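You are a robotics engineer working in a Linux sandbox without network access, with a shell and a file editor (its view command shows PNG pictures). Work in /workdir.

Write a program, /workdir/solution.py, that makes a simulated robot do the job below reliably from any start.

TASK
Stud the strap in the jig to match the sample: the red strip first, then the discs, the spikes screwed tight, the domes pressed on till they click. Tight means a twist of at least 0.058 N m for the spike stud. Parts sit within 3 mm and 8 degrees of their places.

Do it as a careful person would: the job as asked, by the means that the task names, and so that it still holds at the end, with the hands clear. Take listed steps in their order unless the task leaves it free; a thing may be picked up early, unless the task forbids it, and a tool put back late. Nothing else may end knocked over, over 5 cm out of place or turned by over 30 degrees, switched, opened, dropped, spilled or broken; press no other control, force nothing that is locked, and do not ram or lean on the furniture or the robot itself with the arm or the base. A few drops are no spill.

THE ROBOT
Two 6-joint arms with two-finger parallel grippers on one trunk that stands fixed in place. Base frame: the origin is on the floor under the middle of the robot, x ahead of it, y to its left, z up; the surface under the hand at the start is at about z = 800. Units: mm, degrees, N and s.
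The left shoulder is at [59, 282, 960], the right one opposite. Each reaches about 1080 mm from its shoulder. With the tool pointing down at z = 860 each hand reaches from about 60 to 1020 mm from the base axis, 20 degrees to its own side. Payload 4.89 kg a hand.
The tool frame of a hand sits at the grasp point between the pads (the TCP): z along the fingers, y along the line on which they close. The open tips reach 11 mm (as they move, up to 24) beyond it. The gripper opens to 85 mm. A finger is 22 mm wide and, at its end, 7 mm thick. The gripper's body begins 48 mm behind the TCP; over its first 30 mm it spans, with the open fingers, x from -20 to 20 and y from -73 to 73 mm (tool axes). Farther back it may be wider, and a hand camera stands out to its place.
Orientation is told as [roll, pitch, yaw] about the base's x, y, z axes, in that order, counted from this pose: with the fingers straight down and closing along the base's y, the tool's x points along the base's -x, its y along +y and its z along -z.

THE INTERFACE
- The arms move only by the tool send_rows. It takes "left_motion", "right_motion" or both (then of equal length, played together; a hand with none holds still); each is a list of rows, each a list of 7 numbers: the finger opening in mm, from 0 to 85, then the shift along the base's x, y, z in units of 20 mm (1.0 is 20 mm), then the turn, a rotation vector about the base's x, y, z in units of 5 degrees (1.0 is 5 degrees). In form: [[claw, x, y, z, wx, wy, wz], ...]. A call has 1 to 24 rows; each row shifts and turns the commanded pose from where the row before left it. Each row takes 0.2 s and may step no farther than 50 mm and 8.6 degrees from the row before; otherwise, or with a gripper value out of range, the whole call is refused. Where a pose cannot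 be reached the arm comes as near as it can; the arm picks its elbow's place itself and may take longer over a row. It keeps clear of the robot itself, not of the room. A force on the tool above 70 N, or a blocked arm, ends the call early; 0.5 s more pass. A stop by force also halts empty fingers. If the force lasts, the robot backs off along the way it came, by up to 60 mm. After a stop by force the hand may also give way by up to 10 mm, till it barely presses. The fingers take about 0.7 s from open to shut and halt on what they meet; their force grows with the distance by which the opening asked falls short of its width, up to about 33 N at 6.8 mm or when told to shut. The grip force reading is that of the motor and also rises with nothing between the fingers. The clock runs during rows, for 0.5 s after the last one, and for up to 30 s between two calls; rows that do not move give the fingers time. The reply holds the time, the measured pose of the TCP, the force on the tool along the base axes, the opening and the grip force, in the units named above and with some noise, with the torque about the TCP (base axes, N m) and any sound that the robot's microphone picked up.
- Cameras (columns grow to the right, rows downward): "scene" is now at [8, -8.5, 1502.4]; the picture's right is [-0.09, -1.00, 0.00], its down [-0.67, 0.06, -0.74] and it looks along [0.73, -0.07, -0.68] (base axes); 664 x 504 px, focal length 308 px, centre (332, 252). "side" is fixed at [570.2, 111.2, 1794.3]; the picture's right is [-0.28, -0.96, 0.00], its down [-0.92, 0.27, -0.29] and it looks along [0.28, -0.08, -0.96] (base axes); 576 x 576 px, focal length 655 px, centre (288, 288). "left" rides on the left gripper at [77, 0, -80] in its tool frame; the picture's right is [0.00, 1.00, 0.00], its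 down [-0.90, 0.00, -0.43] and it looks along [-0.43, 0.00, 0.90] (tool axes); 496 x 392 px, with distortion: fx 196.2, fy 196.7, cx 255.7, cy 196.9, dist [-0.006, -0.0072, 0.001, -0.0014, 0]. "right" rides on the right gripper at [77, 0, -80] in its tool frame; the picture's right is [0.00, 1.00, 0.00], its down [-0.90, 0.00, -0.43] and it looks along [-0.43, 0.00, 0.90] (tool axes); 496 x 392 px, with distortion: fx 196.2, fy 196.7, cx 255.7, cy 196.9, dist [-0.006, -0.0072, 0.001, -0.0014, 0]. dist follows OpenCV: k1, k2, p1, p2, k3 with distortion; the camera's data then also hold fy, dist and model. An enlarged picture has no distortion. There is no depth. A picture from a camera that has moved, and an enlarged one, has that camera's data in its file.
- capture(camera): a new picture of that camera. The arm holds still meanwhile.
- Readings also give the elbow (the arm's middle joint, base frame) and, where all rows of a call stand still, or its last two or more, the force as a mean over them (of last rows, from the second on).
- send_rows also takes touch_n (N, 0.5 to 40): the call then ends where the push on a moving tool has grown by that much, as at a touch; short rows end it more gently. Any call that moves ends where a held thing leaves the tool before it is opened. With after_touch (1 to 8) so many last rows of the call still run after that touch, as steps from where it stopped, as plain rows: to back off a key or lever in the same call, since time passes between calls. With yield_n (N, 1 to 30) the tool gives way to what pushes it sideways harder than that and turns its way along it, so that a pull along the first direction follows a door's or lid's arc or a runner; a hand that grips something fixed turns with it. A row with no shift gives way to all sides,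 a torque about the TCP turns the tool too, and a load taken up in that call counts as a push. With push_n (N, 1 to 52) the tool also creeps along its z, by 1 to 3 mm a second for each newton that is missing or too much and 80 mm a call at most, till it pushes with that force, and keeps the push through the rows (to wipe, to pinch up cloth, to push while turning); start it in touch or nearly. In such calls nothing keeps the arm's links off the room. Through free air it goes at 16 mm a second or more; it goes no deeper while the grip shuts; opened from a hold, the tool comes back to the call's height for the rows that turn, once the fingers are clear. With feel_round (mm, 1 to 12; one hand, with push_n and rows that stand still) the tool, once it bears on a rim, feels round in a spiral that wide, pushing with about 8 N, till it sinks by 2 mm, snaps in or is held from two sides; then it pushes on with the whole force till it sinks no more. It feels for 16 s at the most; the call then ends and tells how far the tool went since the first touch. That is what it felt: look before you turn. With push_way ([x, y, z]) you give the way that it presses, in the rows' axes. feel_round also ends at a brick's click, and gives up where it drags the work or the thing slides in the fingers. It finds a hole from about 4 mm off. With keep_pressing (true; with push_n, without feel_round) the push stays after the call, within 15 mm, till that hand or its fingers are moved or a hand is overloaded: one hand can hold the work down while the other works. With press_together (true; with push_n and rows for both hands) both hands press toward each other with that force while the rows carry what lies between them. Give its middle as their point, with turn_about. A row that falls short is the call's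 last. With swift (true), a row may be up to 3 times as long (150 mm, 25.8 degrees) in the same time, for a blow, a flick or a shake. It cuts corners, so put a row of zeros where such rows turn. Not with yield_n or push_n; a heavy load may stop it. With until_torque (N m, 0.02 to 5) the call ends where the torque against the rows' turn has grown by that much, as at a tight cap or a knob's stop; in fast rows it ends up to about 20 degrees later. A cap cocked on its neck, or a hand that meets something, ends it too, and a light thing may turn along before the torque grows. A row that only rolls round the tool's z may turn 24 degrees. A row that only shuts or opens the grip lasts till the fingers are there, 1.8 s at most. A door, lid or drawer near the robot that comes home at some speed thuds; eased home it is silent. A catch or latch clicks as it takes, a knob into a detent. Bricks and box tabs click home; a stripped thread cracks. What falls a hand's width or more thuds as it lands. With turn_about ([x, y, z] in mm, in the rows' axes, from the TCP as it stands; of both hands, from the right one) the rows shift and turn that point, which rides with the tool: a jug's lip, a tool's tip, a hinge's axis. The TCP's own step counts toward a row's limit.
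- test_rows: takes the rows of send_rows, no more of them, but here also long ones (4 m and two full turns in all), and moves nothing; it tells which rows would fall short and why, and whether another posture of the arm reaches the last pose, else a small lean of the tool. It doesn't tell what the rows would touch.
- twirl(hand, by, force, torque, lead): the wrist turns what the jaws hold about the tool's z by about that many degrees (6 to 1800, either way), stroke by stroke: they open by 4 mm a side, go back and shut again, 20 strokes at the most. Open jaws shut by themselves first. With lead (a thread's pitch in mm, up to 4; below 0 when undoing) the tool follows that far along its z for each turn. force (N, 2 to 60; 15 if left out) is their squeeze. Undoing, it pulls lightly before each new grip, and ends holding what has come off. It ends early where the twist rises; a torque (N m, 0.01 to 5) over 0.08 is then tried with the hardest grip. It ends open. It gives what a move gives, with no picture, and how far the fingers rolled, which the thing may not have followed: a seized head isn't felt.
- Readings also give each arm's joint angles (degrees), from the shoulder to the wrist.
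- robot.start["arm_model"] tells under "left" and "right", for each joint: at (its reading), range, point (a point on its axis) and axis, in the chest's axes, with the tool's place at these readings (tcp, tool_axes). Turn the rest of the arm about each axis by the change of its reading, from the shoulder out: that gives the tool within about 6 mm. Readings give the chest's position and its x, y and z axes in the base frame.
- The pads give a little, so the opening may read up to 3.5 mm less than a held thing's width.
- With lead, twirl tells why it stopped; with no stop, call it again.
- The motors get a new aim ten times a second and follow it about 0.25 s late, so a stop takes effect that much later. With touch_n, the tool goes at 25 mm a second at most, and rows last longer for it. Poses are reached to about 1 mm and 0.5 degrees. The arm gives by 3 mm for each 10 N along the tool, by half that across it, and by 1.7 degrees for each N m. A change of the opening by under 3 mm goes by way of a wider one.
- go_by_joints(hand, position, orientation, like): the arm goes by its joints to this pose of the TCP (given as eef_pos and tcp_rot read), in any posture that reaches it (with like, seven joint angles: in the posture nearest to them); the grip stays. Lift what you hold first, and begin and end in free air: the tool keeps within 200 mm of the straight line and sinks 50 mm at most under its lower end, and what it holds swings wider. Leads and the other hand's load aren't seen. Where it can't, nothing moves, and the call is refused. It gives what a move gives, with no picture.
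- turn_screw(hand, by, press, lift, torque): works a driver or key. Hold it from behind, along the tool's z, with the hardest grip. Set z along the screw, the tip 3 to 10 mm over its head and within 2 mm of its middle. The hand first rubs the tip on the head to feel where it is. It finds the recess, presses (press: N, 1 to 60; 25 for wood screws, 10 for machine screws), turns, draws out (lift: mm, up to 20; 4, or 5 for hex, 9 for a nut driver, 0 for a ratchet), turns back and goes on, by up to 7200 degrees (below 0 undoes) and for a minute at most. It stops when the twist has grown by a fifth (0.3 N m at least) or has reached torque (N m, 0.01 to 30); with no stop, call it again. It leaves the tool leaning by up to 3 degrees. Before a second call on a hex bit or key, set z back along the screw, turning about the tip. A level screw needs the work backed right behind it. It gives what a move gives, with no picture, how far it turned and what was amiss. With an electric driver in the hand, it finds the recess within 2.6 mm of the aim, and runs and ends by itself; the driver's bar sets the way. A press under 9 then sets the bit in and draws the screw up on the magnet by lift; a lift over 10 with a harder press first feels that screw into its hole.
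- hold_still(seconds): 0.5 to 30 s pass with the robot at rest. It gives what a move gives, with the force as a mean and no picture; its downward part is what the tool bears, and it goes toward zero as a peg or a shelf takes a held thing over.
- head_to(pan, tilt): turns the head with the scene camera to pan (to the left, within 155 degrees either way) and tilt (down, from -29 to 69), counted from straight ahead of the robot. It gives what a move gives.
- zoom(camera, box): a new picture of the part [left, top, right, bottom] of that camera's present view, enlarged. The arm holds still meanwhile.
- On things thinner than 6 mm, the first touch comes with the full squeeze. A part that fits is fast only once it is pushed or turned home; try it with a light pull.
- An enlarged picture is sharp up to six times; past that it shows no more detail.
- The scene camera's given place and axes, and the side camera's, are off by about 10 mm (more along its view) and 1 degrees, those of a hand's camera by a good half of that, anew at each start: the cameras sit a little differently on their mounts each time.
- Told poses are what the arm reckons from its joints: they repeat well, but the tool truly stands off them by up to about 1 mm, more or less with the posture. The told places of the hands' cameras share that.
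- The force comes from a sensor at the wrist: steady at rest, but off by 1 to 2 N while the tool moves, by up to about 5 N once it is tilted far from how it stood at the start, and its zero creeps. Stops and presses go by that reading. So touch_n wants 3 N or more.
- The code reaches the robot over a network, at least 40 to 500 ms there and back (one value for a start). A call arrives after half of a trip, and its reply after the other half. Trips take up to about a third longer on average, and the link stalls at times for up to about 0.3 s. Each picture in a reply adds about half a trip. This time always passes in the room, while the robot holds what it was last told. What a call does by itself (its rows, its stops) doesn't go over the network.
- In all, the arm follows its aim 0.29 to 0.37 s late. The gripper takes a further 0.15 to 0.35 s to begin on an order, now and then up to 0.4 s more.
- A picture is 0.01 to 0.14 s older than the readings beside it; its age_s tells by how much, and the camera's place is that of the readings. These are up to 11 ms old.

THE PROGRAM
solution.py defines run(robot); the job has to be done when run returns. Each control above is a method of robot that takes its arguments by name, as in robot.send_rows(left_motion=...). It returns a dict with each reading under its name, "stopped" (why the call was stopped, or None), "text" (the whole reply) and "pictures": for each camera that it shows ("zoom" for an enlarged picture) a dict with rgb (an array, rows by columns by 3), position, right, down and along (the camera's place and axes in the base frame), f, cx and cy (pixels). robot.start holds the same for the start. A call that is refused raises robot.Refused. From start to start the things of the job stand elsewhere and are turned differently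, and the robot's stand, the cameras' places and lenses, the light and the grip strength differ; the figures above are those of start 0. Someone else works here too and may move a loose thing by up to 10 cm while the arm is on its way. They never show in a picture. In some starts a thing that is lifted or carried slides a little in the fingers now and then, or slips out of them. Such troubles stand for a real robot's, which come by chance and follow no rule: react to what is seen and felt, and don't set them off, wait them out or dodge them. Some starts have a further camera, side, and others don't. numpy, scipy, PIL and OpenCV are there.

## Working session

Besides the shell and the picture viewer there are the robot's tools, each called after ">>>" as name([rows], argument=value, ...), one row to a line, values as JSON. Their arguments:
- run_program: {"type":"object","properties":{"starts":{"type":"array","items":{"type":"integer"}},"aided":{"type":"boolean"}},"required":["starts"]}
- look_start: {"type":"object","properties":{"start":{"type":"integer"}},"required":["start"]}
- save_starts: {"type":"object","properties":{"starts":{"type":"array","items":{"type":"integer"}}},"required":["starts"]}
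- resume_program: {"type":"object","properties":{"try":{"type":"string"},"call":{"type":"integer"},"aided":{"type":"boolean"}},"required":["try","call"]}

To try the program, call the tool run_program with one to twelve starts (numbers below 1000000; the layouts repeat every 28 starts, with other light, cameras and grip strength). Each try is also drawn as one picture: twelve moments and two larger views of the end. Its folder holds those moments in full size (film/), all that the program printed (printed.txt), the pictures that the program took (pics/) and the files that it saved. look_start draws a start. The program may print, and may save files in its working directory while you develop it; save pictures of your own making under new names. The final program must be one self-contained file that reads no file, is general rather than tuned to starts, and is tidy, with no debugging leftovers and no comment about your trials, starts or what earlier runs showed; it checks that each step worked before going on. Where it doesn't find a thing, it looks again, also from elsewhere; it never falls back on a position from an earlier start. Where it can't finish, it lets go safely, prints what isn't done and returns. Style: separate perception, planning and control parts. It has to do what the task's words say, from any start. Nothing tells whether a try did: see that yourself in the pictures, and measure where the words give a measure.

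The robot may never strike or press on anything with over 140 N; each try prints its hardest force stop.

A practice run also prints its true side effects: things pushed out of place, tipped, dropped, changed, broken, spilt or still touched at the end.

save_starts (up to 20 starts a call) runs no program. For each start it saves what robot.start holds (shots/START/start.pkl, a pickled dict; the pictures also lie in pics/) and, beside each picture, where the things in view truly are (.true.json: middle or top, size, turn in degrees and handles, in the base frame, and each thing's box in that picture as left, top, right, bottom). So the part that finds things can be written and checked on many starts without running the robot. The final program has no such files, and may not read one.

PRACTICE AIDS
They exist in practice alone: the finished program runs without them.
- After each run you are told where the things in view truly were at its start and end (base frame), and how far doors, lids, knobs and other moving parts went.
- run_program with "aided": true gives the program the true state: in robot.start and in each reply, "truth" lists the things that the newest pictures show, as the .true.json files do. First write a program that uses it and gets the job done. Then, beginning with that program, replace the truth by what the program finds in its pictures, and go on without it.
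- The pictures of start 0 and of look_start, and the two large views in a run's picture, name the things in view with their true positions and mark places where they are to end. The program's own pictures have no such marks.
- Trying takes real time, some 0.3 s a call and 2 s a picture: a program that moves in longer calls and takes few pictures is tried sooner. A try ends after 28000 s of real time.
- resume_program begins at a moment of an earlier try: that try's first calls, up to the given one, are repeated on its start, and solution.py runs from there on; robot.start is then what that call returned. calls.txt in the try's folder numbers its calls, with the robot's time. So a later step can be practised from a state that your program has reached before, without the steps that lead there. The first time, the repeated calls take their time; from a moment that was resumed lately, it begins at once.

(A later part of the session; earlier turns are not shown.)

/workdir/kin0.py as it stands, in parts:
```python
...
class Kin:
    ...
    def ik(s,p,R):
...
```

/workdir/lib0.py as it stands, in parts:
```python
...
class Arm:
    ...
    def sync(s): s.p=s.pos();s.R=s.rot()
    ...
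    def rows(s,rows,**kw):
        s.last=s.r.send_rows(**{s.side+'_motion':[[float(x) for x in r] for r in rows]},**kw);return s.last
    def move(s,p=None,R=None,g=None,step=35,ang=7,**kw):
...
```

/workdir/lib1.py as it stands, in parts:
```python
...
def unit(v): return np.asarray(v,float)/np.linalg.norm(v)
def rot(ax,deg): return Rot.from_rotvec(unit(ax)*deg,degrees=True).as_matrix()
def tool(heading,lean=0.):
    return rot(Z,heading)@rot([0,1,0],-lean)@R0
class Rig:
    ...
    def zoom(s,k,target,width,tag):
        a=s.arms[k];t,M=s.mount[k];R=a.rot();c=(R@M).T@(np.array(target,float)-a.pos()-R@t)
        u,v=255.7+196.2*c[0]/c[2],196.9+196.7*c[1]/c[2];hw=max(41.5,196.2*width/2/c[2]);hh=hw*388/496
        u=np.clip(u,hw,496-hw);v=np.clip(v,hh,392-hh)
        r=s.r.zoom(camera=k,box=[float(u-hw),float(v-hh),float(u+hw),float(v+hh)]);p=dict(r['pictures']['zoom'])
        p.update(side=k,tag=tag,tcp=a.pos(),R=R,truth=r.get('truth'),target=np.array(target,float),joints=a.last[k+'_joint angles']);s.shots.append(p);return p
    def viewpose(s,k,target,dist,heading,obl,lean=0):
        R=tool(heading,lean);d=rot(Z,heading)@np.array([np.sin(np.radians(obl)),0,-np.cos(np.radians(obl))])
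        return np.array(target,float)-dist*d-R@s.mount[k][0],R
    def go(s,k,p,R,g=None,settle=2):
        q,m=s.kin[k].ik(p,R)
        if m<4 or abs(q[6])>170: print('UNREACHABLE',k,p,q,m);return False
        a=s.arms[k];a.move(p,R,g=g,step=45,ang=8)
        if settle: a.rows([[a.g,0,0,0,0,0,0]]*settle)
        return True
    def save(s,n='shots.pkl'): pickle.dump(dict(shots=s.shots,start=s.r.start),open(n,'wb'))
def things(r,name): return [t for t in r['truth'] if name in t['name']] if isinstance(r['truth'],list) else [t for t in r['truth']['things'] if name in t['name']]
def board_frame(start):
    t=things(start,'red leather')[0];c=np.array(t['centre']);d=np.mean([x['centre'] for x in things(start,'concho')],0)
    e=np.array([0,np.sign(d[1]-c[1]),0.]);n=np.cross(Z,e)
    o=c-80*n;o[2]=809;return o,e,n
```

```bash
cd /workdir; cat > solution.py <<'EOF'
import sys; sys.path.insert(0,'/workdir')
from lib1 import *
np.set_printoptions(precision=2,suppress=True,linewidth=200)
def run(robot):
    g=Rig(robot);o,e,n=board_frame(robot.start)
    k='left';a=g.arms[k];rng=np.random.default_rng(0)
    def step(d,w=np.zeros(3),n=1,z=0):
        a.rows([[85,*(d/20/n),*(w/5/n)]]*n+[[85,0,0,0,0,0,0]]*z)
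    def err(P,R): return P-a.pos(),Rot.from_matrix(R@a.rot().T).as_rotvec(degrees=True)
    for trial in range(6):
        P=o+[0,96,90]+rng.uniform(-20,20,3);R=tool(rng.uniform(-20,20))
        a.sync();a.move(P,R)
        print('trial',trial,*err(P,R))
        for i in range(5):
            d,w=err(P,R)
            if trial<2: step(d,w)
            elif trial<4: step(d)
            else: step(d,n=3,z=1)
            print('    ',*err(P,R))
    print('zeros')
    for i in range(4):
        step(np.zeros(3));print(a.pos())
    for ax in range(3):
        print('ramp',ax)
        p0=a.pos()
        for i in range(8):
            step(np.eye(3)[ax]*(.25 if i<5 else -.25));print('   ',a.pos()-p0)
    print('approach from above')
    for i in range(6):
        p0=a.pos();step(np.array([0,0,8.]),n=2);p1=a.pos();step(np.array([0,0,-8.]),n=2);print(p1-p0,a.pos()-p0)
EOF
cat > ba0.py <<'EOF'
from lib1 import *
from scipy.optimize import least_squares
import sys
np.set_printoptions(precision=3,suppress=True,linewidth=200)
class View:
    def __init__(s,p,fix=np.zeros(6)):
        s.p=p;s.rgb=p['rgb'];s.f=p['f'];s.c=np.array([p['cx'],p['cy']])
        C=np.array([p['right'],p['down'],p['along']]).T;U,_,V=np.linalg.svd(C);s.C0=U@V;s.o0=np.array(p['position'],float);s.set(fix)
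    def set(s,fix):
        s.C=s.C0@Rot.from_rotvec(fix[3:6],degrees=True).as_matrix();s.o=s.o0+s.C0@fix[:3]
    def project(s,P):
        c=(np.asarray(P)-s.o)@s.C;return c[...,:2]/c[...,2:]*s.f+s.c
    def ray(s,uv):
        d=np.concatenate([(uv-s.c)/s.f,np.ones(uv.shape[:-1]+(1,))],-1)@s.C.T;return d/np.linalg.norm(d,axis=-1,keepdims=True)
    def H(s,centre,size,scale):
        # ortho pixel -> picture pixel
        A=np.array([[1/scale,0,centre[0]-size/2-s.o[0]],[0,-1/scale,centre[1]+size/2-s.o[1]],[0,0,centre[2]-s.o[2]]])
        K=np.array([[s.f,0,s.c[0]],[0,s.f,s.c[1]],[0,0,1]]);return K@s.C.T@A
def flatten(g,sig):
    g=g.astype(np.float32);d=g-cv2.GaussianBlur(g,(0,0),sig);sd=np.sqrt(cv2.GaussianBlur(d*d,(0,0),sig*2)+9)
    return np.clip(128+45*d/sd,0,255).astype(np.uint8)
def tracks(views,T,size=200,scale=2.5):
    N=int(size*scale);ims=[];Hs=[];ok=[]
    for v in views:
        H=v.H(T,size,scale);Hs.append(H);g=cv2.cvtColor(v.rgb,cv2.COLOR_RGB2GRAY)
        ims.append(flatten(cv2.warpPerspective(g,H,(N,N),flags=cv2.WARP_INVERSE_MAP|cv2.INTER_CUBIC,borderMode=cv2.BORDER_REPLICATE),8))
        ok.append(cv2.erode(cv2.warpPerspective(np.ones_like(g),H,(N,N),flags=cv2.WARP_INVERSE_MAP),np.ones((25,25)),borderValue=0))
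    pts=cv2.goodFeaturesToTrack(ims[0],300,0.05,12,mask=ok[0],blockSize=9).reshape(-1,2).astype(int)
    obs=np.full((len(views),len(pts),2),np.nan);r=12;S=36
    for j,im in enumerate(ims):
        pad=cv2.copyMakeBorder(im,S+r,S+r,S+r,S+r,cv2.BORDER_CONSTANT,value=128)
        for i,(x,y) in enumerate(pts):
            t=ims[0][y-r:y+r+1,x-r:x+r+1]
            m=cv2.matchTemplate(pad[y:y+2*(S+r)+1,x:x+2*(S+r)+1],t,cv2.TM_CCOEFF_NORMED)
            _,best,_,(a,b)=cv2.minMaxLoc(m)
            if best<.75 or min(a,b)==0 or max(a,b)==2*S: continue
            dx=(m[b,a-1]-m[b,a+1])/(2*(m[b,a-1]+m[b,a+1]-2*best));dy=(m[b-1,a]-m[b+1,a])/(2*(m[b-1,a]+m[b+1,a]-2*best))
            m2=m.copy();m2[max(b-4,0):b+5,max(a-4,0):a+5]=0
            q=np.array([x+a-S+dx,y+b-S+dy,1])
            if m2.max()>best-.1 or not(0<=q[0]<N-1 and 0<=q[1]<N-1) or not ok[j][int(q[1]),int(q[0])]: continue
            h=Hs[j]@q;obs[j,i]=h[:2]/h[2]
    return obs[:,np.isfinite(obs[...,0]).sum(0)>=4],ims
def solve(views,obs,extra=False,verbose=True):
    w=np.isfinite(obs[...,0]).astype(float);o=np.nan_to_num(obs);f0=[v.f for v in views];c0=[v.c.copy() for v in views]
    def res(x):
        for v,f,c in zip(views,f0,c0):
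            v.set(x)
            if extra: v.f=f*(1+x[6]/100);v.c=c+x[7:9]
        D=np.array([v.ray(u) for v,u in zip(views,o)]);O=np.array([v.o for v in views])
        M=(np.eye(3)-D[...,:,None]*D[...,None,:])*w[...,None,None]
        P=np.linalg.solve(M.sum(0)+1e-9*np.eye(3),np.einsum('vnij,vj->ni',M,O)[...,None])[...,0]
        return np.array([v.project(P) for v in views])-o,P
    x=np.zeros(9 if extra else 6)
    for lim in(6,2,1.2,.8):
        x=least_squares(lambda x:(res(x)[0]*w[...,None]).ravel(),x,loss='soft_l1',f_scale=lim/3,diff_step=None,x_scale=1).x
        r,P=res(x);e=np.linalg.norm(r,axis=-1)
        bad=(e*w>lim).any(0);w[:,bad]=0 if lim<3 else w[:,bad]
    good=w.sum(0)>0
    if verbose: print('n',good.sum(),'of',len(good),'rms',np.sqrt((e**2*w).sum()/w.sum()).round(3),'x',x,'per view',w.sum(1).astype(int),'\n   mean',((r*w[...,None]).sum(1)/(w.sum(1)[:,None]+1e-9)).round(2).tolist())
    return x,P[good]
if __name__=='__main__':
  for f in sys.argv[1:]:
    D=pickle.load(open(f,'rb'))
    for k in('left','right'):
        ps=[p for p in D['shots'] if p['side']==k and p['tag']=='cal'];vs=[View(p) for p in ps]
        obs,ims=tracks(vs,ps[0]['target']-[0,0,4])
        x,P=solve(vs,obs);print('   z',np.histogram(P[:,2],np.arange(797.75,822,.5))[0], np.median(P[P[:,2]<803,2]))
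        solve([View(p) for p in ps],obs,True)
        cv2.imwrite('v/a.png',cv2.resize(np.vstack([np.hstack(ims[:3]),np.hstack(ims[3:6])]),None,fx=.7,fy=.7))
EOF
python3 ba0.py runs/006_start3/shots.pkl runs/006_start0/shots.pkl
```

```text
n 135 of 139 rms 0.295 x [ 4.023  4.348  3.786 -0.179  0.134  0.153] per view [132 117 116 108 120  97  89 100 127 128] 
   mean [[0.3, -0.11], [-0.03, 0.08], [0.29, 0.15], [-0.17, -0.02], [-0.06, -0.11], [-0.2, 0.08], [-0.15, 0.38], [0.05, -0.17], [-0.17, -0.04], [0.11, -0.15]]
   z [  0   0   0   0   8 106   0   0   0   0   0   0   0   0   0   0   0   0   0   0   0   0  13   2   0   0   0   0   0   0   3   0   0   0   0   0   0   0   0   0   0   0   0   0   3   0   0   0] 800.3398506448691
n 137 of 139 rms 0.264 x [ 3.958  3.684  4.749 -0.052  0.076  0.093 -0.559 -0.68  -2.471] per view [134 119 117 109 122  99  90 101 129 130] 
   mean [[0.33, 0.0], [-0.1, 0.05], [0.21, 0.02], [-0.14, -0.02], [-0.05, -0.06], [-0.16, 0.11], [-0.07, 0.19], [0.06, -0.24], [-0.22, -0.02], [0.12, -0.02]]
n 144 of 150 rms 0.301 x [ 3.488  9.671  6.292 -0.164  0.366 -0.029] per view [143  97   7  94 135 137   3 140 134 133] 
   mean [[-0.18, -0.0], [0.09, 0.24], [-0.25, 0.06], [-0.13, -0.28], [0.22, -0.04], [0.07, 0.29], [0.47, 0.16], [-0.2, -0.29], [0.2, 0.04], [-0.04, -0.03]]
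   z [ 0  0  0  0 89 41  0  0  0  0  0  0  0  0  0  0  0  0  0  0  0  0  4  2  0  0  0  0  0  0  2  2  0  0  0  0  0  0  0  0  0  0  0  0  4  0  0  0] 800.2074859912002
n 144 of 150 rms 0.293 x [ 3.438  9.518  5.368 -0.201  0.413 -0.021  0.571  0.233 -0.021] per view [143  97   7  94 135 137   3 140 134 133] 
   mean [[-0.18, -0.03], [0.08, 0.24], [-0.28, 0.0], [-0.16, -0.25], [0.22, -0.04], [0.06, 0.27], [0.46, 0.31], [-0.2, -0.25], [0.2, 0.04], [-0.03, -0.02]]
n 117 of 141 rms 0.281 x [ 3.109 -2.89  -7.351 -0.902  0.532  0.207] per view [117 112 103 104  91  80  82  87 111 111] 
   mean [[-0.07, -0.03], [0.04, 0.1], [-0.04, -0.01], [-0.05, 0.15], [-0.01, 0.01], [-0.41, -0.15], [-0.14, 0.18], [0.2, -0.34], [0.4, 0.04], [-0.0, -0.07]]
   z [ 0  0  0  0  0 59 34  0  0  0  0  0  0  0  0  0  0  0  0  0  0  0  0  0  2  0  0  1  8  0  0  0  4  0  0  0  0  0  0  0  0  1  0  0  0  0  0  3] 800.7234564456138
n 123 of 141 rms 0.268 x [ 2.865 -3.252 -7.816 -0.903  0.465  0.171  0.302 -1.038 -0.741] per view [123 116 106 106  94  83  86  91 117 116] 
   mean [[-0.05, 0.0], [0.01, 0.11], [-0.08, -0.03], [-0.06, 0.1], [0.02, 0.04], [-0.34, -0.1], [-0.1, 0.11], [0.19, -0.34], [0.35, 0.08], [0.0, -0.02]]
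n 97 of 164 rms 0.414 x [-0.355 -0.538 -0.098 -0.08  -0.214  0.24 ] per view [95 84 91 87 89 84 91 86 93 94] 
   mean [[0.12, -0.09], [-0.18, 0.65], [0.34, 0.04], [-0.33, -0.35], [-0.39, -0.25], [0.0, 0.42], [-0.04, -0.13], [0.06, 0.11], [0.41, -0.17], [0.2, -0.13]]
   z [ 0  0  0  0 14 76  0  0  0  0  0  0  0  0  0  0  0  0  0  0  0  0  0  0  1  0  0  2  0  0  0  0  2  0  0  1  0  0  0  0  0  0  0  0  0  0  0  0] 800.3622925049473
n 119 of 164 rms 0.404 x [-0.912 -1.134  0.747  0.031 -0.274  0.182 -0.517 -1.827 -2.098] per view [117  88  88  93 111 103 113 108 115 116] 
   mean [[0.14, 0.02], [-0.2, 0.64], [0.16, -0.02], [-0.37, -0.32], [-0.33, -0.25], [0.04, 0.4], [-0.11, -0.19], [0.05, -0.01], [0.4, -0.13], [0.18, -0.04]]
```

>>> run_program(starts=[0], aided=true)

```text
start 0: the program ran to its end; ended at 82 s after 76 calls; force stops 0; side effects: none; picture: runs/007_start0/film.png
truly, at the start (base frame, mm): red leather strip middle [915.0, -40.0, 818.0], turned 90.0 degrees; brass concho disc middle [875.0, -240.0, 819.0], turned -90.0 degrees; teal concho disc middle [875.0, -300.0, 819.0], turned -90.0 degrees; teal concho disc middle [800.0, -240.0, 819.0], turned -90.0 degrees; brass concho disc middle [800.0, -300.0, 819.0], turned -90.0 degrees; spike stud middle [814.0, 264.0, 822.0], turned -114.0 degrees; spike stud middle [760.0, 316.0, 813.0], turned 125.0 degrees; spike stud middle [861.0, 314.0, 814.0], turned 67.0 degrees; spike stud middle [819.0, 301.0, 814.0], turned 99.0 degrees; dome stud middle [933.0, 261.0, 816.0], turned -58.0 degrees; dome stud middle [781.0, 236.0, 816.0], turned -110.0 degrees; dome stud middle [719.0, 203.0, 816.0], turned -137.0 degrees; tape measure middle [576.0, 297.0, 808.0], its own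 corners [[521.0, 555.0, 812.0], [644.0, -66.0, 816.0], [644.0, -65.0, 800.0], [522.0, 544.0, 800.0]], 50% lying open; jacket picture sheet middle [446.0, 397.0, 800.0], its own corners [[302.0, 451.0, 800.0], [375.0, 259.0, 800.0], [590.0, 343.0, 800.0], [517.0, 534.0, 800.0]], 100% lying open; pocket flap pattern middle [590.0, 429.0, 804.0], turned -90.0 degrees; pocket facing pattern middle [608.0, 471.0, 802.0], turned -90.0 degrees
truly, at the end (base frame, mm): red leather strip middle [915.0, -40.0, 818.0], turned 90.0 degrees; brass concho disc middle [875.0, -240.0, 819.0], turned -90.0 degrees; teal concho disc middle [875.0, -300.0, 819.0], turned -90.0 degrees; teal concho disc middle [800.0, -240.0, 819.0], turned -90.0 degrees; brass concho disc middle [800.0, -300.0, 819.0], turned -90.0 degrees; spike stud middle [814.0, 264.0, 822.0], turned -114.0 degrees; spike stud middle [760.0, 316.0, 813.0], turned 125.0 degrees; spike stud middle [861.0, 314.0, 814.0], turned 67.0 degrees; spike stud middle [819.0, 301.0, 814.0], turned 99.0 degrees; dome stud middle [933.0, 261.0, 816.0], turned -58.0 degrees; dome stud middle [781.0, 236.0, 816.0], turned -110.0 degrees; dome stud middle [719.0, 203.0, 816.0], turned -137.0 degrees; waist strap middle [835.0, -40.0, 817.0], turned 90.0 degrees; studding board middle [835.0, -40.0, 810.0], turned 90.0 degrees; sample card middle [755.0, -40.0, 828.0], turned 90.0 degrees; tape measure middle [576.0, 297.0, 808.0], its own corners [[521.0, 555.0, 812.0], [644.0, -66.0, 816.0], [644.0, -65.0, 800.0], [522.0, 544.0, 800.0]], 50% lying open
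trial 0 [ 0.68 -0.31  0.04] [ 0.    0.   -0.14]
     [-0.22  0.79 -0.46] [ 0.    0.   -0.14]
     [-0.32 -0.11  0.54] [0.   0.   0.36]
     [ 0.38 -0.21 -0.46] [ 0.    0.   -0.14]
     [-0.62 -0.11  0.64] [-0.03 -0.09 -0.14]
     [ 0.58 -0.21 -0.36] [0.   0.   0.36]
trial 1 [-0.07  0.11  0.27] [ 0.    0.   -0.42]
     [ 0.03  0.11 -0.13] [-0.02  0.1   0.18]
     [ 0.03  0.21 -0.03] [-0.02  0.1   0.18]
     [ 0.03  0.21 -0.03] [-0.02  0.1   0.18]
     [ 0.03  0.21 -0.03] [-0.02  0.1  -0.32]
     [-0.17 -0.39 -0.43] [-0.04 -0.41  0.18]
trial 2 [0.34 0.2  0.63] [ 0.    0.   -0.09]
     [ 0.34  0.1  -0.37] [ 0.    0.   -0.19]
     [-0.66 -0.7  -0.07] [ 0.    0.   -0.19]
     [ 0.44  0.4  -0.37] [ 0.03  0.09 -0.19]
     [ 0.44  0.4  -0.17] [ 0.    0.   -0.19]
     [-0.86 -0.5   1.03] [ 0.    0.   -0.19]
trial 3 [ 0.6   0.24 -0.91] [0.02 0.1  0.03]
     [-0.2  -0.06  0.39] [0.02 0.1  0.13]
     [-0.3  -0.26  0.29] [0.02 0.1  0.13]
     [0.8  0.44 0.29] [0.   0.   0.13]
     [-0.4  -0.26 -0.21] [0.02 0.1  0.13]
     [-0.4  -0.26 -0.41] [0.02 0.1  0.13]
trial 4 [0.53 0.56 0.29] [0.   0.   0.11]
     [-0.67 -0.14 -0.11] [0.   0.   0.21]
     [ 0.53 -0.04 -0.01] [0.   0.   0.21]
     [-0.57  0.06  0.19] [0.   0.   0.21]
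     [ 0.53 -0.14 -0.81] [0.   0.   0.21]
     [-0.57 -0.24 -0.01] [0.   0.   0.21]
trial 5 [0.23 0.37 0.82] [-0.02  0.2  -0.21]
     [ 0.33  0.07 -1.08] [-0.01  0.1  -0.11]
     [ 0.43  0.27 -0.08] [-0.01  0.1  -0.11]
     [-0.47  0.57  1.22] [-0.01  0.1  -0.11]
     [ 0.23 -0.83 -1.08] [-0.01  0.1  -0.11]
     [0.33 0.27 0.02] [-0.01  0.1  -0.11]
zeros
[815.8  40.7 905.8]
[815.8  40.7 905.8]
[815.8  40.7 905.8]
[815.8  40.7 905.8]
ramp 0
    [ 1.   0.  -0.9]
    [ 1.   0.  -0.8]
    [ 1.   0.  -0.9]
    [ 1.   0.  -0.9]
    [ 1.   0.  -0.9]
    [ 1.   0.  -0.9]
    [ 1.   0.  -0.9]
    [ 1.   0.  -0.9]
ramp 1
    [0. 0. 0.]
    [0. 0. 0.]
    [0.  1.2 0. ]
    [0.  1.2 0.1]
    [0.  1.2 0.1]
    [0.  1.2 0.1]
    [0.  1.2 0.1]
    [0.  1.2 0.1]
ramp 2
    [0. 0. 0.]
    [ 0.1 -1.2  0.8]
    [ 0.1 -1.1  0.8]
    [ 0.1 -1.1  0.8]
    [ 0.1 -1.1  0.8]
    [ 0.1 -1.1  0.8]
    [ 0.1 -1.1  0.8]
    [ 0.1 -1.1  0.8]
approach from above
[-0.1  0.1  7.4] [0.1 0.1 0.2]
[-0.2  0.   7.4] [ 0.2  0.1 -0.2]
[-0.3 -0.3  7.6] [-0.1 -0.1  0.3]
[-0.2  0.1  7.4] [ 0.1  0.  -0.2]
[-0.7  0.1  7.7] [-0.7  0.   0.3]
[-0.1  0.   7.2] [ 0.1  0.  -0.4]
```

```bash
cd /workdir; cat > solution.py <<'EOF'
import sys; sys.path.insert(0,'/workdir')
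from lib1 import *
np.set_printoptions(precision=2,suppress=True,linewidth=250)
def run(robot):
    g=Rig(robot);o,e,n=board_frame(robot.start)
    k='left';a=g.arms[k];rng=np.random.default_rng(0)
    def step(d,w=np.zeros(3),n=1,z=0,**kw):
        a.rows([[85,*(d/20/n),*(w/5/n)]]*n+[[85,0,0,0,0,0,0]]*z,**kw)
    def err(P,R): return P-a.pos(),Rot.from_matrix(R@a.rot().T).as_rotvec(degrees=True)
    for trial in range(8):
        P=o+[-30,96,120]+rng.uniform(-20,20,3);R=tool(0 if trial<4 else rng.uniform(-60,60),0 if trial<4 else rng.uniform(0,25))
        a.move(P,R)
        print('move',*err(P,R))
    a.move(o+[0,96,90],tool(0))
    for ax in range(3):
        p0=a.pos();L=[]
        for i in range(18):
            step(np.eye(3)[ax]*(.3 if i<10 else -.3));L.append(a.pos()-p0)
        print('ramp',ax);print(np.array(L).T)
    for ax in (1,2):
        p0=a.pos();L=[]
        for i in range(10):
            step(np.zeros(3),np.eye(3)[ax]*.12);L.append([*(a.pos()-p0),*a.last['left_tcp_rot']])
        print('rot',ax);print(np.array(L).T)
    p0=a.pos();L=[]
    for i in range(10):
        a.rows([[85,0,0,.2,0,0,0],[85,.3/20,.3/20,0,0,0,0],[85,0,0,-.2,0,0,0]]);L.append(a.pos()-p0)
    print('hop');print(np.array(L).T)
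    p0=a.pos();L=[]
    for i in range(10):
        a.rows([[85,.15,.15,0,0,0,0],[85,0,0,0,0,0,0],[85,-.15+.3/20,-.15+.3/20,0,0,0,0]]);L.append(a.pos()-p0)
    print('side hop');print(np.array(L).T)
EOF
```

```text
(no output)
```

>>> run_program(starts=[0])

```text
start 0: the program crashed; ended at 0 s after 0 calls; force stops 0; side effects: none; picture: runs/008_start0/film.png
truly, at the start (base frame, mm): red leather strip middle [915.0, -40.0, 818.0], turned 90.0 degrees; brass concho disc middle [875.0, -240.0, 819.0], turned -90.0 degrees; teal concho disc middle [875.0, -300.0, 819.0], turned -90.0 degrees; teal concho disc middle [800.0, -240.0, 819.0], turned -90.0 degrees; brass concho disc middle [800.0, -300.0, 819.0], turned -90.0 degrees; spike stud middle [814.0, 264.0, 822.0], turned -114.0 degrees; spike stud middle [760.0, 316.0, 813.0], turned 125.0 degrees; spike stud middle [861.0, 314.0, 814.0], turned 67.0 degrees; spike stud middle [819.0, 301.0, 814.0], turned 99.0 degrees; dome stud middle [933.0, 261.0, 816.0], turned -58.0 degrees; dome stud middle [781.0, 236.0, 816.0], turned -110.0 degrees; dome stud middle [719.0, 203.0, 816.0], turned -137.0 degrees; tape measure middle [576.0, 297.0, 808.0], its own corners [[521.0, 555.0, 812.0], [644.0, -66.0, 816.0], [644.0, -65.0, 800.0], [522.0, 544.0, 800.0]], 50% lying open; jacket picture sheet middle [446.0, 397.0, 800.0], its own corners [[302.0, 451.0, 800.0], [375.0, 259.0, 800.0], [590.0, 343.0, 800.0], [517.0, 534.0, 800.0]], 100% lying open; pocket flap pattern middle [590.0, 429.0, 804.0], turned -90.0 degrees; pocket facing pattern middle [608.0, 471.0, 802.0], turned -90.0 degrees
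truly, at the end (base frame, mm): red leather strip middle [915.0, -40.0, 818.0], turned 90.0 degrees; brass concho disc middle [875.0, -240.0, 819.0], turned -90.0 degrees; teal concho disc middle [875.0, -300.0, 819.0], turned -90.0 degrees; teal concho disc middle [800.0, -240.0, 819.0], turned -90.0 degrees; brass concho disc middle [800.0, -300.0, 819.0], turned -90.0 degrees; spike stud middle [814.0, 264.0, 822.0], turned -114.0 degrees; spike stud middle [760.0, 316.0, 813.0], turned 125.0 degrees; spike stud middle [861.0, 314.0, 814.0], turned 67.0 degrees; spike stud middle [819.0, 301.0, 814.0], turned 99.0 degrees; dome stud middle [933.0, 261.0, 816.0], turned -58.0 degrees; dome stud middle [781.0, 236.0, 816.0], turned -110.0 degrees; dome stud middle [719.0, 203.0, 816.0], turned -137.0 degrees; tape measure middle [576.0, 297.0, 808.0], its own corners [[521.0, 555.0, 812.0], [644.0, -66.0, 816.0], [644.0, -65.0, 800.0], [522.0, 544.0, 800.0]], 50% lying open; jacket picture sheet middle [446.0, 397.0, 800.0], its own corners [[302.0, 451.0, 800.0], [375.0, 259.0, 800.0], [590.0, 343.0, 800.0], [517.0, 534.0, 800.0]], 100% lying open; pocket flap pattern middle [590.0, 429.0, 804.0], turned -90.0 degrees; pocket facing pattern middle [608.0, 471.0, 802.0], turned -90.0 degrees
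Traceback (most recent call last):
  File "solution.py", line 5, in run
    g=Rig(robot);o,e,n=board_frame(robot.start)
                       ~~~~~~~~~~~^^^^^^^^^^^^^
  File "/workdir/lib1.py", line 32, in board_frame
    t=things(start,'red leather')[0];c=np.array(t['centre']);d=np.mean([x['centre'] for x in things(start,'concho')],0)
      ~~~~~~^^^^^^^^^^^^^^^^^^^^^
  File "/workdir/lib1.py", line 30, in things
    def things(r,name): return [t for t in r['truth'] if name in t['name']] if isinstance(r['truth'],list) else [t for t in r['truth']['things'] if name in t['name']]
                                                                                          ~^^^^^^^^^
KeyError: 'truth'
```

>>> run_program(starts=[0], aided=true)

```text
start 0: the program ran to its end; ended at 106 s after 103 calls; force stops 0; side effects: none; picture: runs/009_start0/film.png
truly, at the start (base frame, mm): red leather strip middle [915.0, -40.0, 818.0], turned 90.0 degrees; brass concho disc middle [875.0, -240.0, 819.0], turned -90.0 degrees; teal concho disc middle [875.0, -300.0, 819.0], turned -90.0 degrees; teal concho disc middle [800.0, -240.0, 819.0], turned -90.0 degrees; brass concho disc middle [800.0, -300.0, 819.0], turned -90.0 degrees; spike stud middle [814.0, 264.0, 822.0], turned -114.0 degrees; spike stud middle [760.0, 316.0, 813.0], turned 125.0 degrees; spike stud middle [861.0, 314.0, 814.0], turned 67.0 degrees; spike stud middle [819.0, 301.0, 814.0], turned 99.0 degrees; dome stud middle [933.0, 261.0, 816.0], turned -58.0 degrees; dome stud middle [781.0, 236.0, 816.0], turned -110.0 degrees; dome stud middle [719.0, 203.0, 816.0], turned -137.0 degrees; tape measure middle [576.0, 297.0, 808.0], its own corners [[521.0, 555.0, 812.0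], [644.0, -66.0, 816.0], [644.0, -65.0, 800.0], [522.0, 544.0, 800.0]], 50% lying open; jacket picture sheet middle [446.0, 397.0, 800.0], its own corners [[302.0, 451.0, 800.0], [375.0, 259.0, 800.0], [590.0, 343.0, 800.0], [517.0, 534.0, 800.0]], 100% lying open; pocket flap pattern middle [590.0, 429.0, 804.0], turned -90.0 degrees; pocket facing pattern middle [608.0, 471.0, 802.0], turned -90.0 degrees
truly, at the end (base frame, mm): red leather strip middle [915.0, -40.0, 818.0], turned 90.0 degrees; brass concho disc middle [875.0, -240.0, 819.0], turned -90.0 degrees; teal concho disc middle [875.0, -300.0, 819.0], turned -90.0 degrees; teal concho disc middle [800.0, -240.0, 819.0], turned -90.0 degrees; brass concho disc middle [800.0, -300.0, 819.0], turned -90.0 degrees; spike stud middle [814.0, 264.0, 822.0], turned -114.0 degrees; spike stud middle [760.0, 316.0, 813.0], turned 125.0 degrees; spike stud middle [861.0, 314.0, 814.0], turned 67.0 degrees; spike stud middle [819.0, 301.0, 814.0], turned 99.0 degrees; dome stud middle [933.0, 261.0, 816.0], turned -58.0 degrees; dome stud middle [781.0, 236.0, 816.0], turned -110.0 degrees; dome stud middle [719.0, 203.0, 816.0], turned -137.0 degrees; waist strap middle [835.0, -40.0, 817.0], turned 90.0 degrees; studding board middle [835.0, -40.0, 810.0], turned 90.0 degrees; sample card middle [755.0, -40.0, 828.0], turned 90.0 degrees; tape measure middle [576.0, 297.0, 808.0], its own corners [[521.0, 555.0, 812.0], [644.0, -66.0, 816.0], [644.0, -65.0, 800.0], [522.0, 544.0, 800.0]], 50% lying open
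move [0.58 0.69 0.14] [-0.1 -0.1  0. ]
move [0.46 0.13 1.21] [0.1 0.1 0. ]
move [ 0.27  0.48 -0.06] [0. 0. 0.]
move [0.1  0.43 0.51] [0. 0. 0.]
move [0.4  0.24 0.59] [-0.05 -0.06  0.18]
move [0.86 0.49 0.21] [ 0.13 -0.03  0.3 ]
move [ 0.92  0.09 -0.48] [ 0.15  0.24 -0.22]
move [0.33 0.02 0.72] [-0.17 -0.1  -0.32]
ramp 0
[[ 1.   1.   1.   1.9  2.   2.   2.   2.8  2.8  2.8  2.8  2.8  2.8  2.   2.   2.   2.   0.9]
 [ 0.2  0.2  0.2  0.   0.   0.   0.  -0.1 -0.1 -0.1 -0.1 -0.1 -0.1 -0.1  0.   0.   0.   0. ]
 [-0.2 -0.1 -0.1 -0.4 -0.2 -0.2 -0.2 -0.6 -0.4 -0.5 -0.4 -0.4 -0.4 -0.2 -0.5 -0.4 -0.4 -0.3]]
ramp 1
[[ 0.1  0.1  0.2  0.2  0.2  0.2  0.4  0.4  0.3  0.4  0.3  0.2  0.3  0.2 -0.1  0.   0.  -0.1]
 [ 0.1  0.1  1.1  1.   1.   1.   2.   1.9  1.9  3.1  3.1  1.9  2.   2.   1.   1.1  1.1  0. ]
 [-0.2 -0.2 -0.1 -0.1 -0.1 -0.1  0.2  0.1  0.1 -0.1  0.   0.   0.   0.   0.1  0.1  0.1  0. ]]
ramp 2
[[ 0.1  0.1  0.1  0.2  0.2  0.2  0.4  0.4  0.4  0.4  0.4  0.4  0.4  0.4  0.4  0.4  0.4  0.1]
 [ 0.1  0.1  0.1  0.1  0.1  0.1  0.1  0.1  0.1  0.1  0.1  0.1  0.1  0.2  0.2  0.1  0.2 -0.2]
 [ 0.   0.   0.   1.3  1.2  1.2  2.1  2.   2.1  2.1  2.1  2.1  2.1  1.1  1.2  1.2  1.2  0.1]]
rot 1
[[ 0.  -0.1  0.   0.   0.   0.   0.2  0.1  0.1  0.1]
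 [ 0.   0.  -0.1 -0.1 -0.1 -0.1  0.  -0.1 -0.1 -0.1]
 [ 0.1 -0.1  0.1  0.1  0.1  0.1  0.2  0.1  0.1  0.1]
 [ 0.1  0.2  0.2  0.2  0.2  0.2  0.2  0.2  0.2  0.2]
 [-0.1  0.4  0.4  0.4  0.4  0.4  0.9  0.9  0.9  0.9]
 [ 0.   0.   0.   0.   0.   0.   0.   0.   0.   0. ]]
rot 2
[[0.  0.  0.1 0.1 0.1 0.1 0.1 0.1 0.1 0.1]
 [0.  0.  0.  0.  0.  0.  0.  0.  0.  0. ]
 [0.  0.  0.  0.  0.  0.  0.  0.1 0.  0.1]
 [0.2 0.2 0.2 0.2 0.2 0.2 0.2 0.2 0.2 0.2]
 [0.9 0.9 1.4 1.4 1.4 1.4 1.4 1.4 1.4 1.4]
 [0.  0.  0.6 0.5 0.5 0.5 1.  1.  1.  1. ]]
hop
[[ 0.4  0.6  1.2  1.4  1.4  1.4  2.6  2.5  2.6  2.7]
 [ 1.3  1.2  1.2  2.3  2.3  2.1  3.1  2.9  3.   3.9]
 [ 0.3  0.4  0.4 -0.2  0.1  0.6 -0.1  0.1  0.2 -0.2]]
side hop
[[ 0.4  1.6  1.5  1.7  1.9  2.4  2.6  2.6  3.1  3.5]
 [-0.1  1.   1.1  1.2  1.5  1.2  2.3  2.2  2.4  3.2]
 [ 0.2  0.4  0.4  0.3  0.2  0.  -0.2  0.   0.   0.2]]
```

```bash
cd /workdir; cat > t1.py <<'EOF'
from ba0 import *
D=pickle.load(open('runs/006_start3/shots.pkl','rb'))
fix=np.array([4.023,4.348,3.786,-0.179,0.134,0.153])
ims=[]
for p in D['shots']:
    if p['side']=='left' and p['tag']=='post':
        v=View(p,fix);T=p['target'].copy();T[2]=819
        # canonical side view: plane through T, normal to the ray, up = z
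        d=unit(T-v.o);r=unit(np.cross(d,Z)) if abs(d[2])<.99 else np.array([0,-1.,0]);u=np.cross(r,d);S=18;N=360
        a,b=np.meshgrid((np.arange(N)-N/2)/S,(N/2-np.arange(N))/S)
        uv=v.project(T+a[...,None]*r+b[...,None]*u).astype(np.float32)
        im=cv2.remap(v.rgb,uv[...,0],uv[...,1],cv2.INTER_CUBIC);im=(255*(im/255.)**.7).astype(np.uint8)
        for z in range(812,828,2):
            q=np.array([T[0],T[1],z])-T;cv2.circle(im,(int(N/2+q@r*S),int(N/2-q@u*S)),1,(0,255,0) if z!=820 else (255,0,0),-1)
        for x in range(-5,6): cv2.line(im,(N//2+x*S,0),(N//2+x*S,8),(0,255,255))
        ims.append(im)
cv2.imwrite('v/a.png',np.vstack([np.hstack(ims[:4]),np.hstack(ims[4:8])])[...,::-1])
EOF
python3 t1.py
```

```text
(no output)
```

View /workdir/v/a.png

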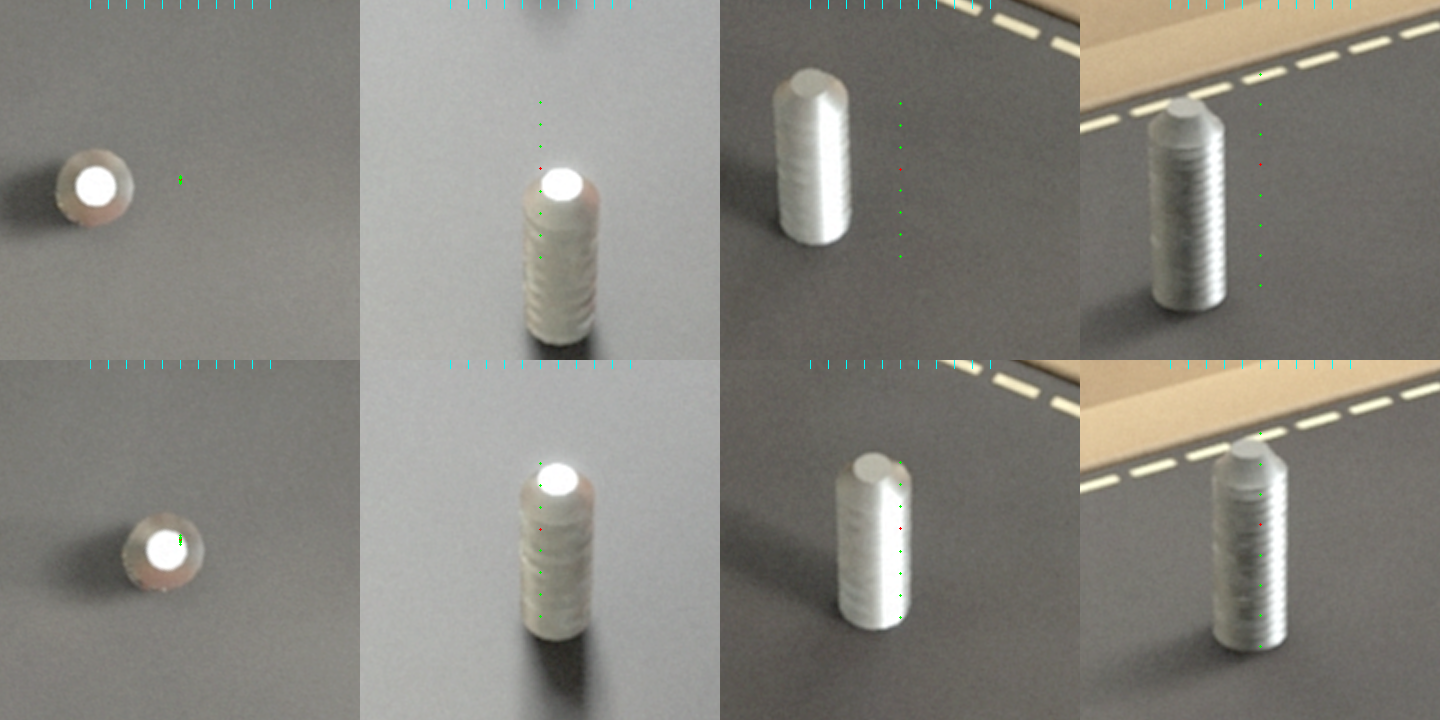

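```bash
cd /workdir; cat > solution.py <<'EOF'
import sys; sys.path.insert(0,'/workdir')
from lib1 import *
def run(robot):
    g=Rig(robot);o,e,n=board_frame(robot.start)
    def head(k,T): b=g.kin[k].base;return np.degrees(np.arctan2(T[1]-b[1],T[0]-b[0]))
    def near(T): return 'left' if T[1]>0 else 'right'
    def park(k): g.arms[k].sync();g.go(k,np.array([500,(1 if k=='left' else -1)*420,1080.]),tool(0),settle=0)
    def closeup(k,T,tag,width,up=55,rolls=(-50,0,50)):
        h=head(k,T);a=g.arms[k];a.sync()
        for lean in (0,5,10,15,20,25,30,35):
            R=tool(h,lean);P=T-R[:,2]*up
            if g.kin[k].ik(P,R)[1]>8: break
        for r in rolls:
            g.go(k,P,R@rot(Z,r),settle=0);g.zoom(k,T,width,tag)
    for k in g.arms: park(k)
    ks=near(o-300*e)
    for k,sg in(('left',1),('right',-1)):
        T=o+[-110,sg*90,0];h=head(k,T)
        for dh,obl,lean,dist in[(0,10,0,200),(-70,20,0,190),(-45,45,25,220),(0,45,25,220),(45,45,25,220),(70,20,0,190),(0,0,-15,190)]:
            if g.go(k,*g.viewpose(k,T,dist,h+dh,obl,lean),settle=0): g.zoom(k,T,220,'cal')
        if k==ks:
            for a,b in((-160,50),(-330,50),(-330,-120),(-160,-120)):
                T=o+a*e+b*n;h=head(k,T);R=tool(h,15);g.arms[k].sync()
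                for off in([-110,-150,230],[-210,0,200],[-110,150,230]):
                    P=T+rot(Z,h)@off-R@g.mount[k][0]
                    if g.go(k,P,R,settle=0): g.zoom(k,T,250,'survey')
            for t in things(robot.start,' stud'): closeup(k,np.array(t['centre'],float),t['name'],60)
        else:
            for t in things(robot.start,'concho')[:2]: closeup(k,np.array(t['centre'],float),t['name'],60,rolls=(-40,40))
        closeup(k,o+[0,sg*68,12],'post',60,rolls=(-40,40));closeup(k,o+[0,sg*34,12],'post',60,rolls=(-40,40))
        closeup(k,o+80*n+[0,sg*30,11],'strip',300,up=90,rolls=(0,sg*40))
        closeup(k,o-80*n+[0,sg*30,11],'sample',300,up=120,rolls=(0,))
        park(k)
    g.save()
EOF
```

```text
(no output)
```

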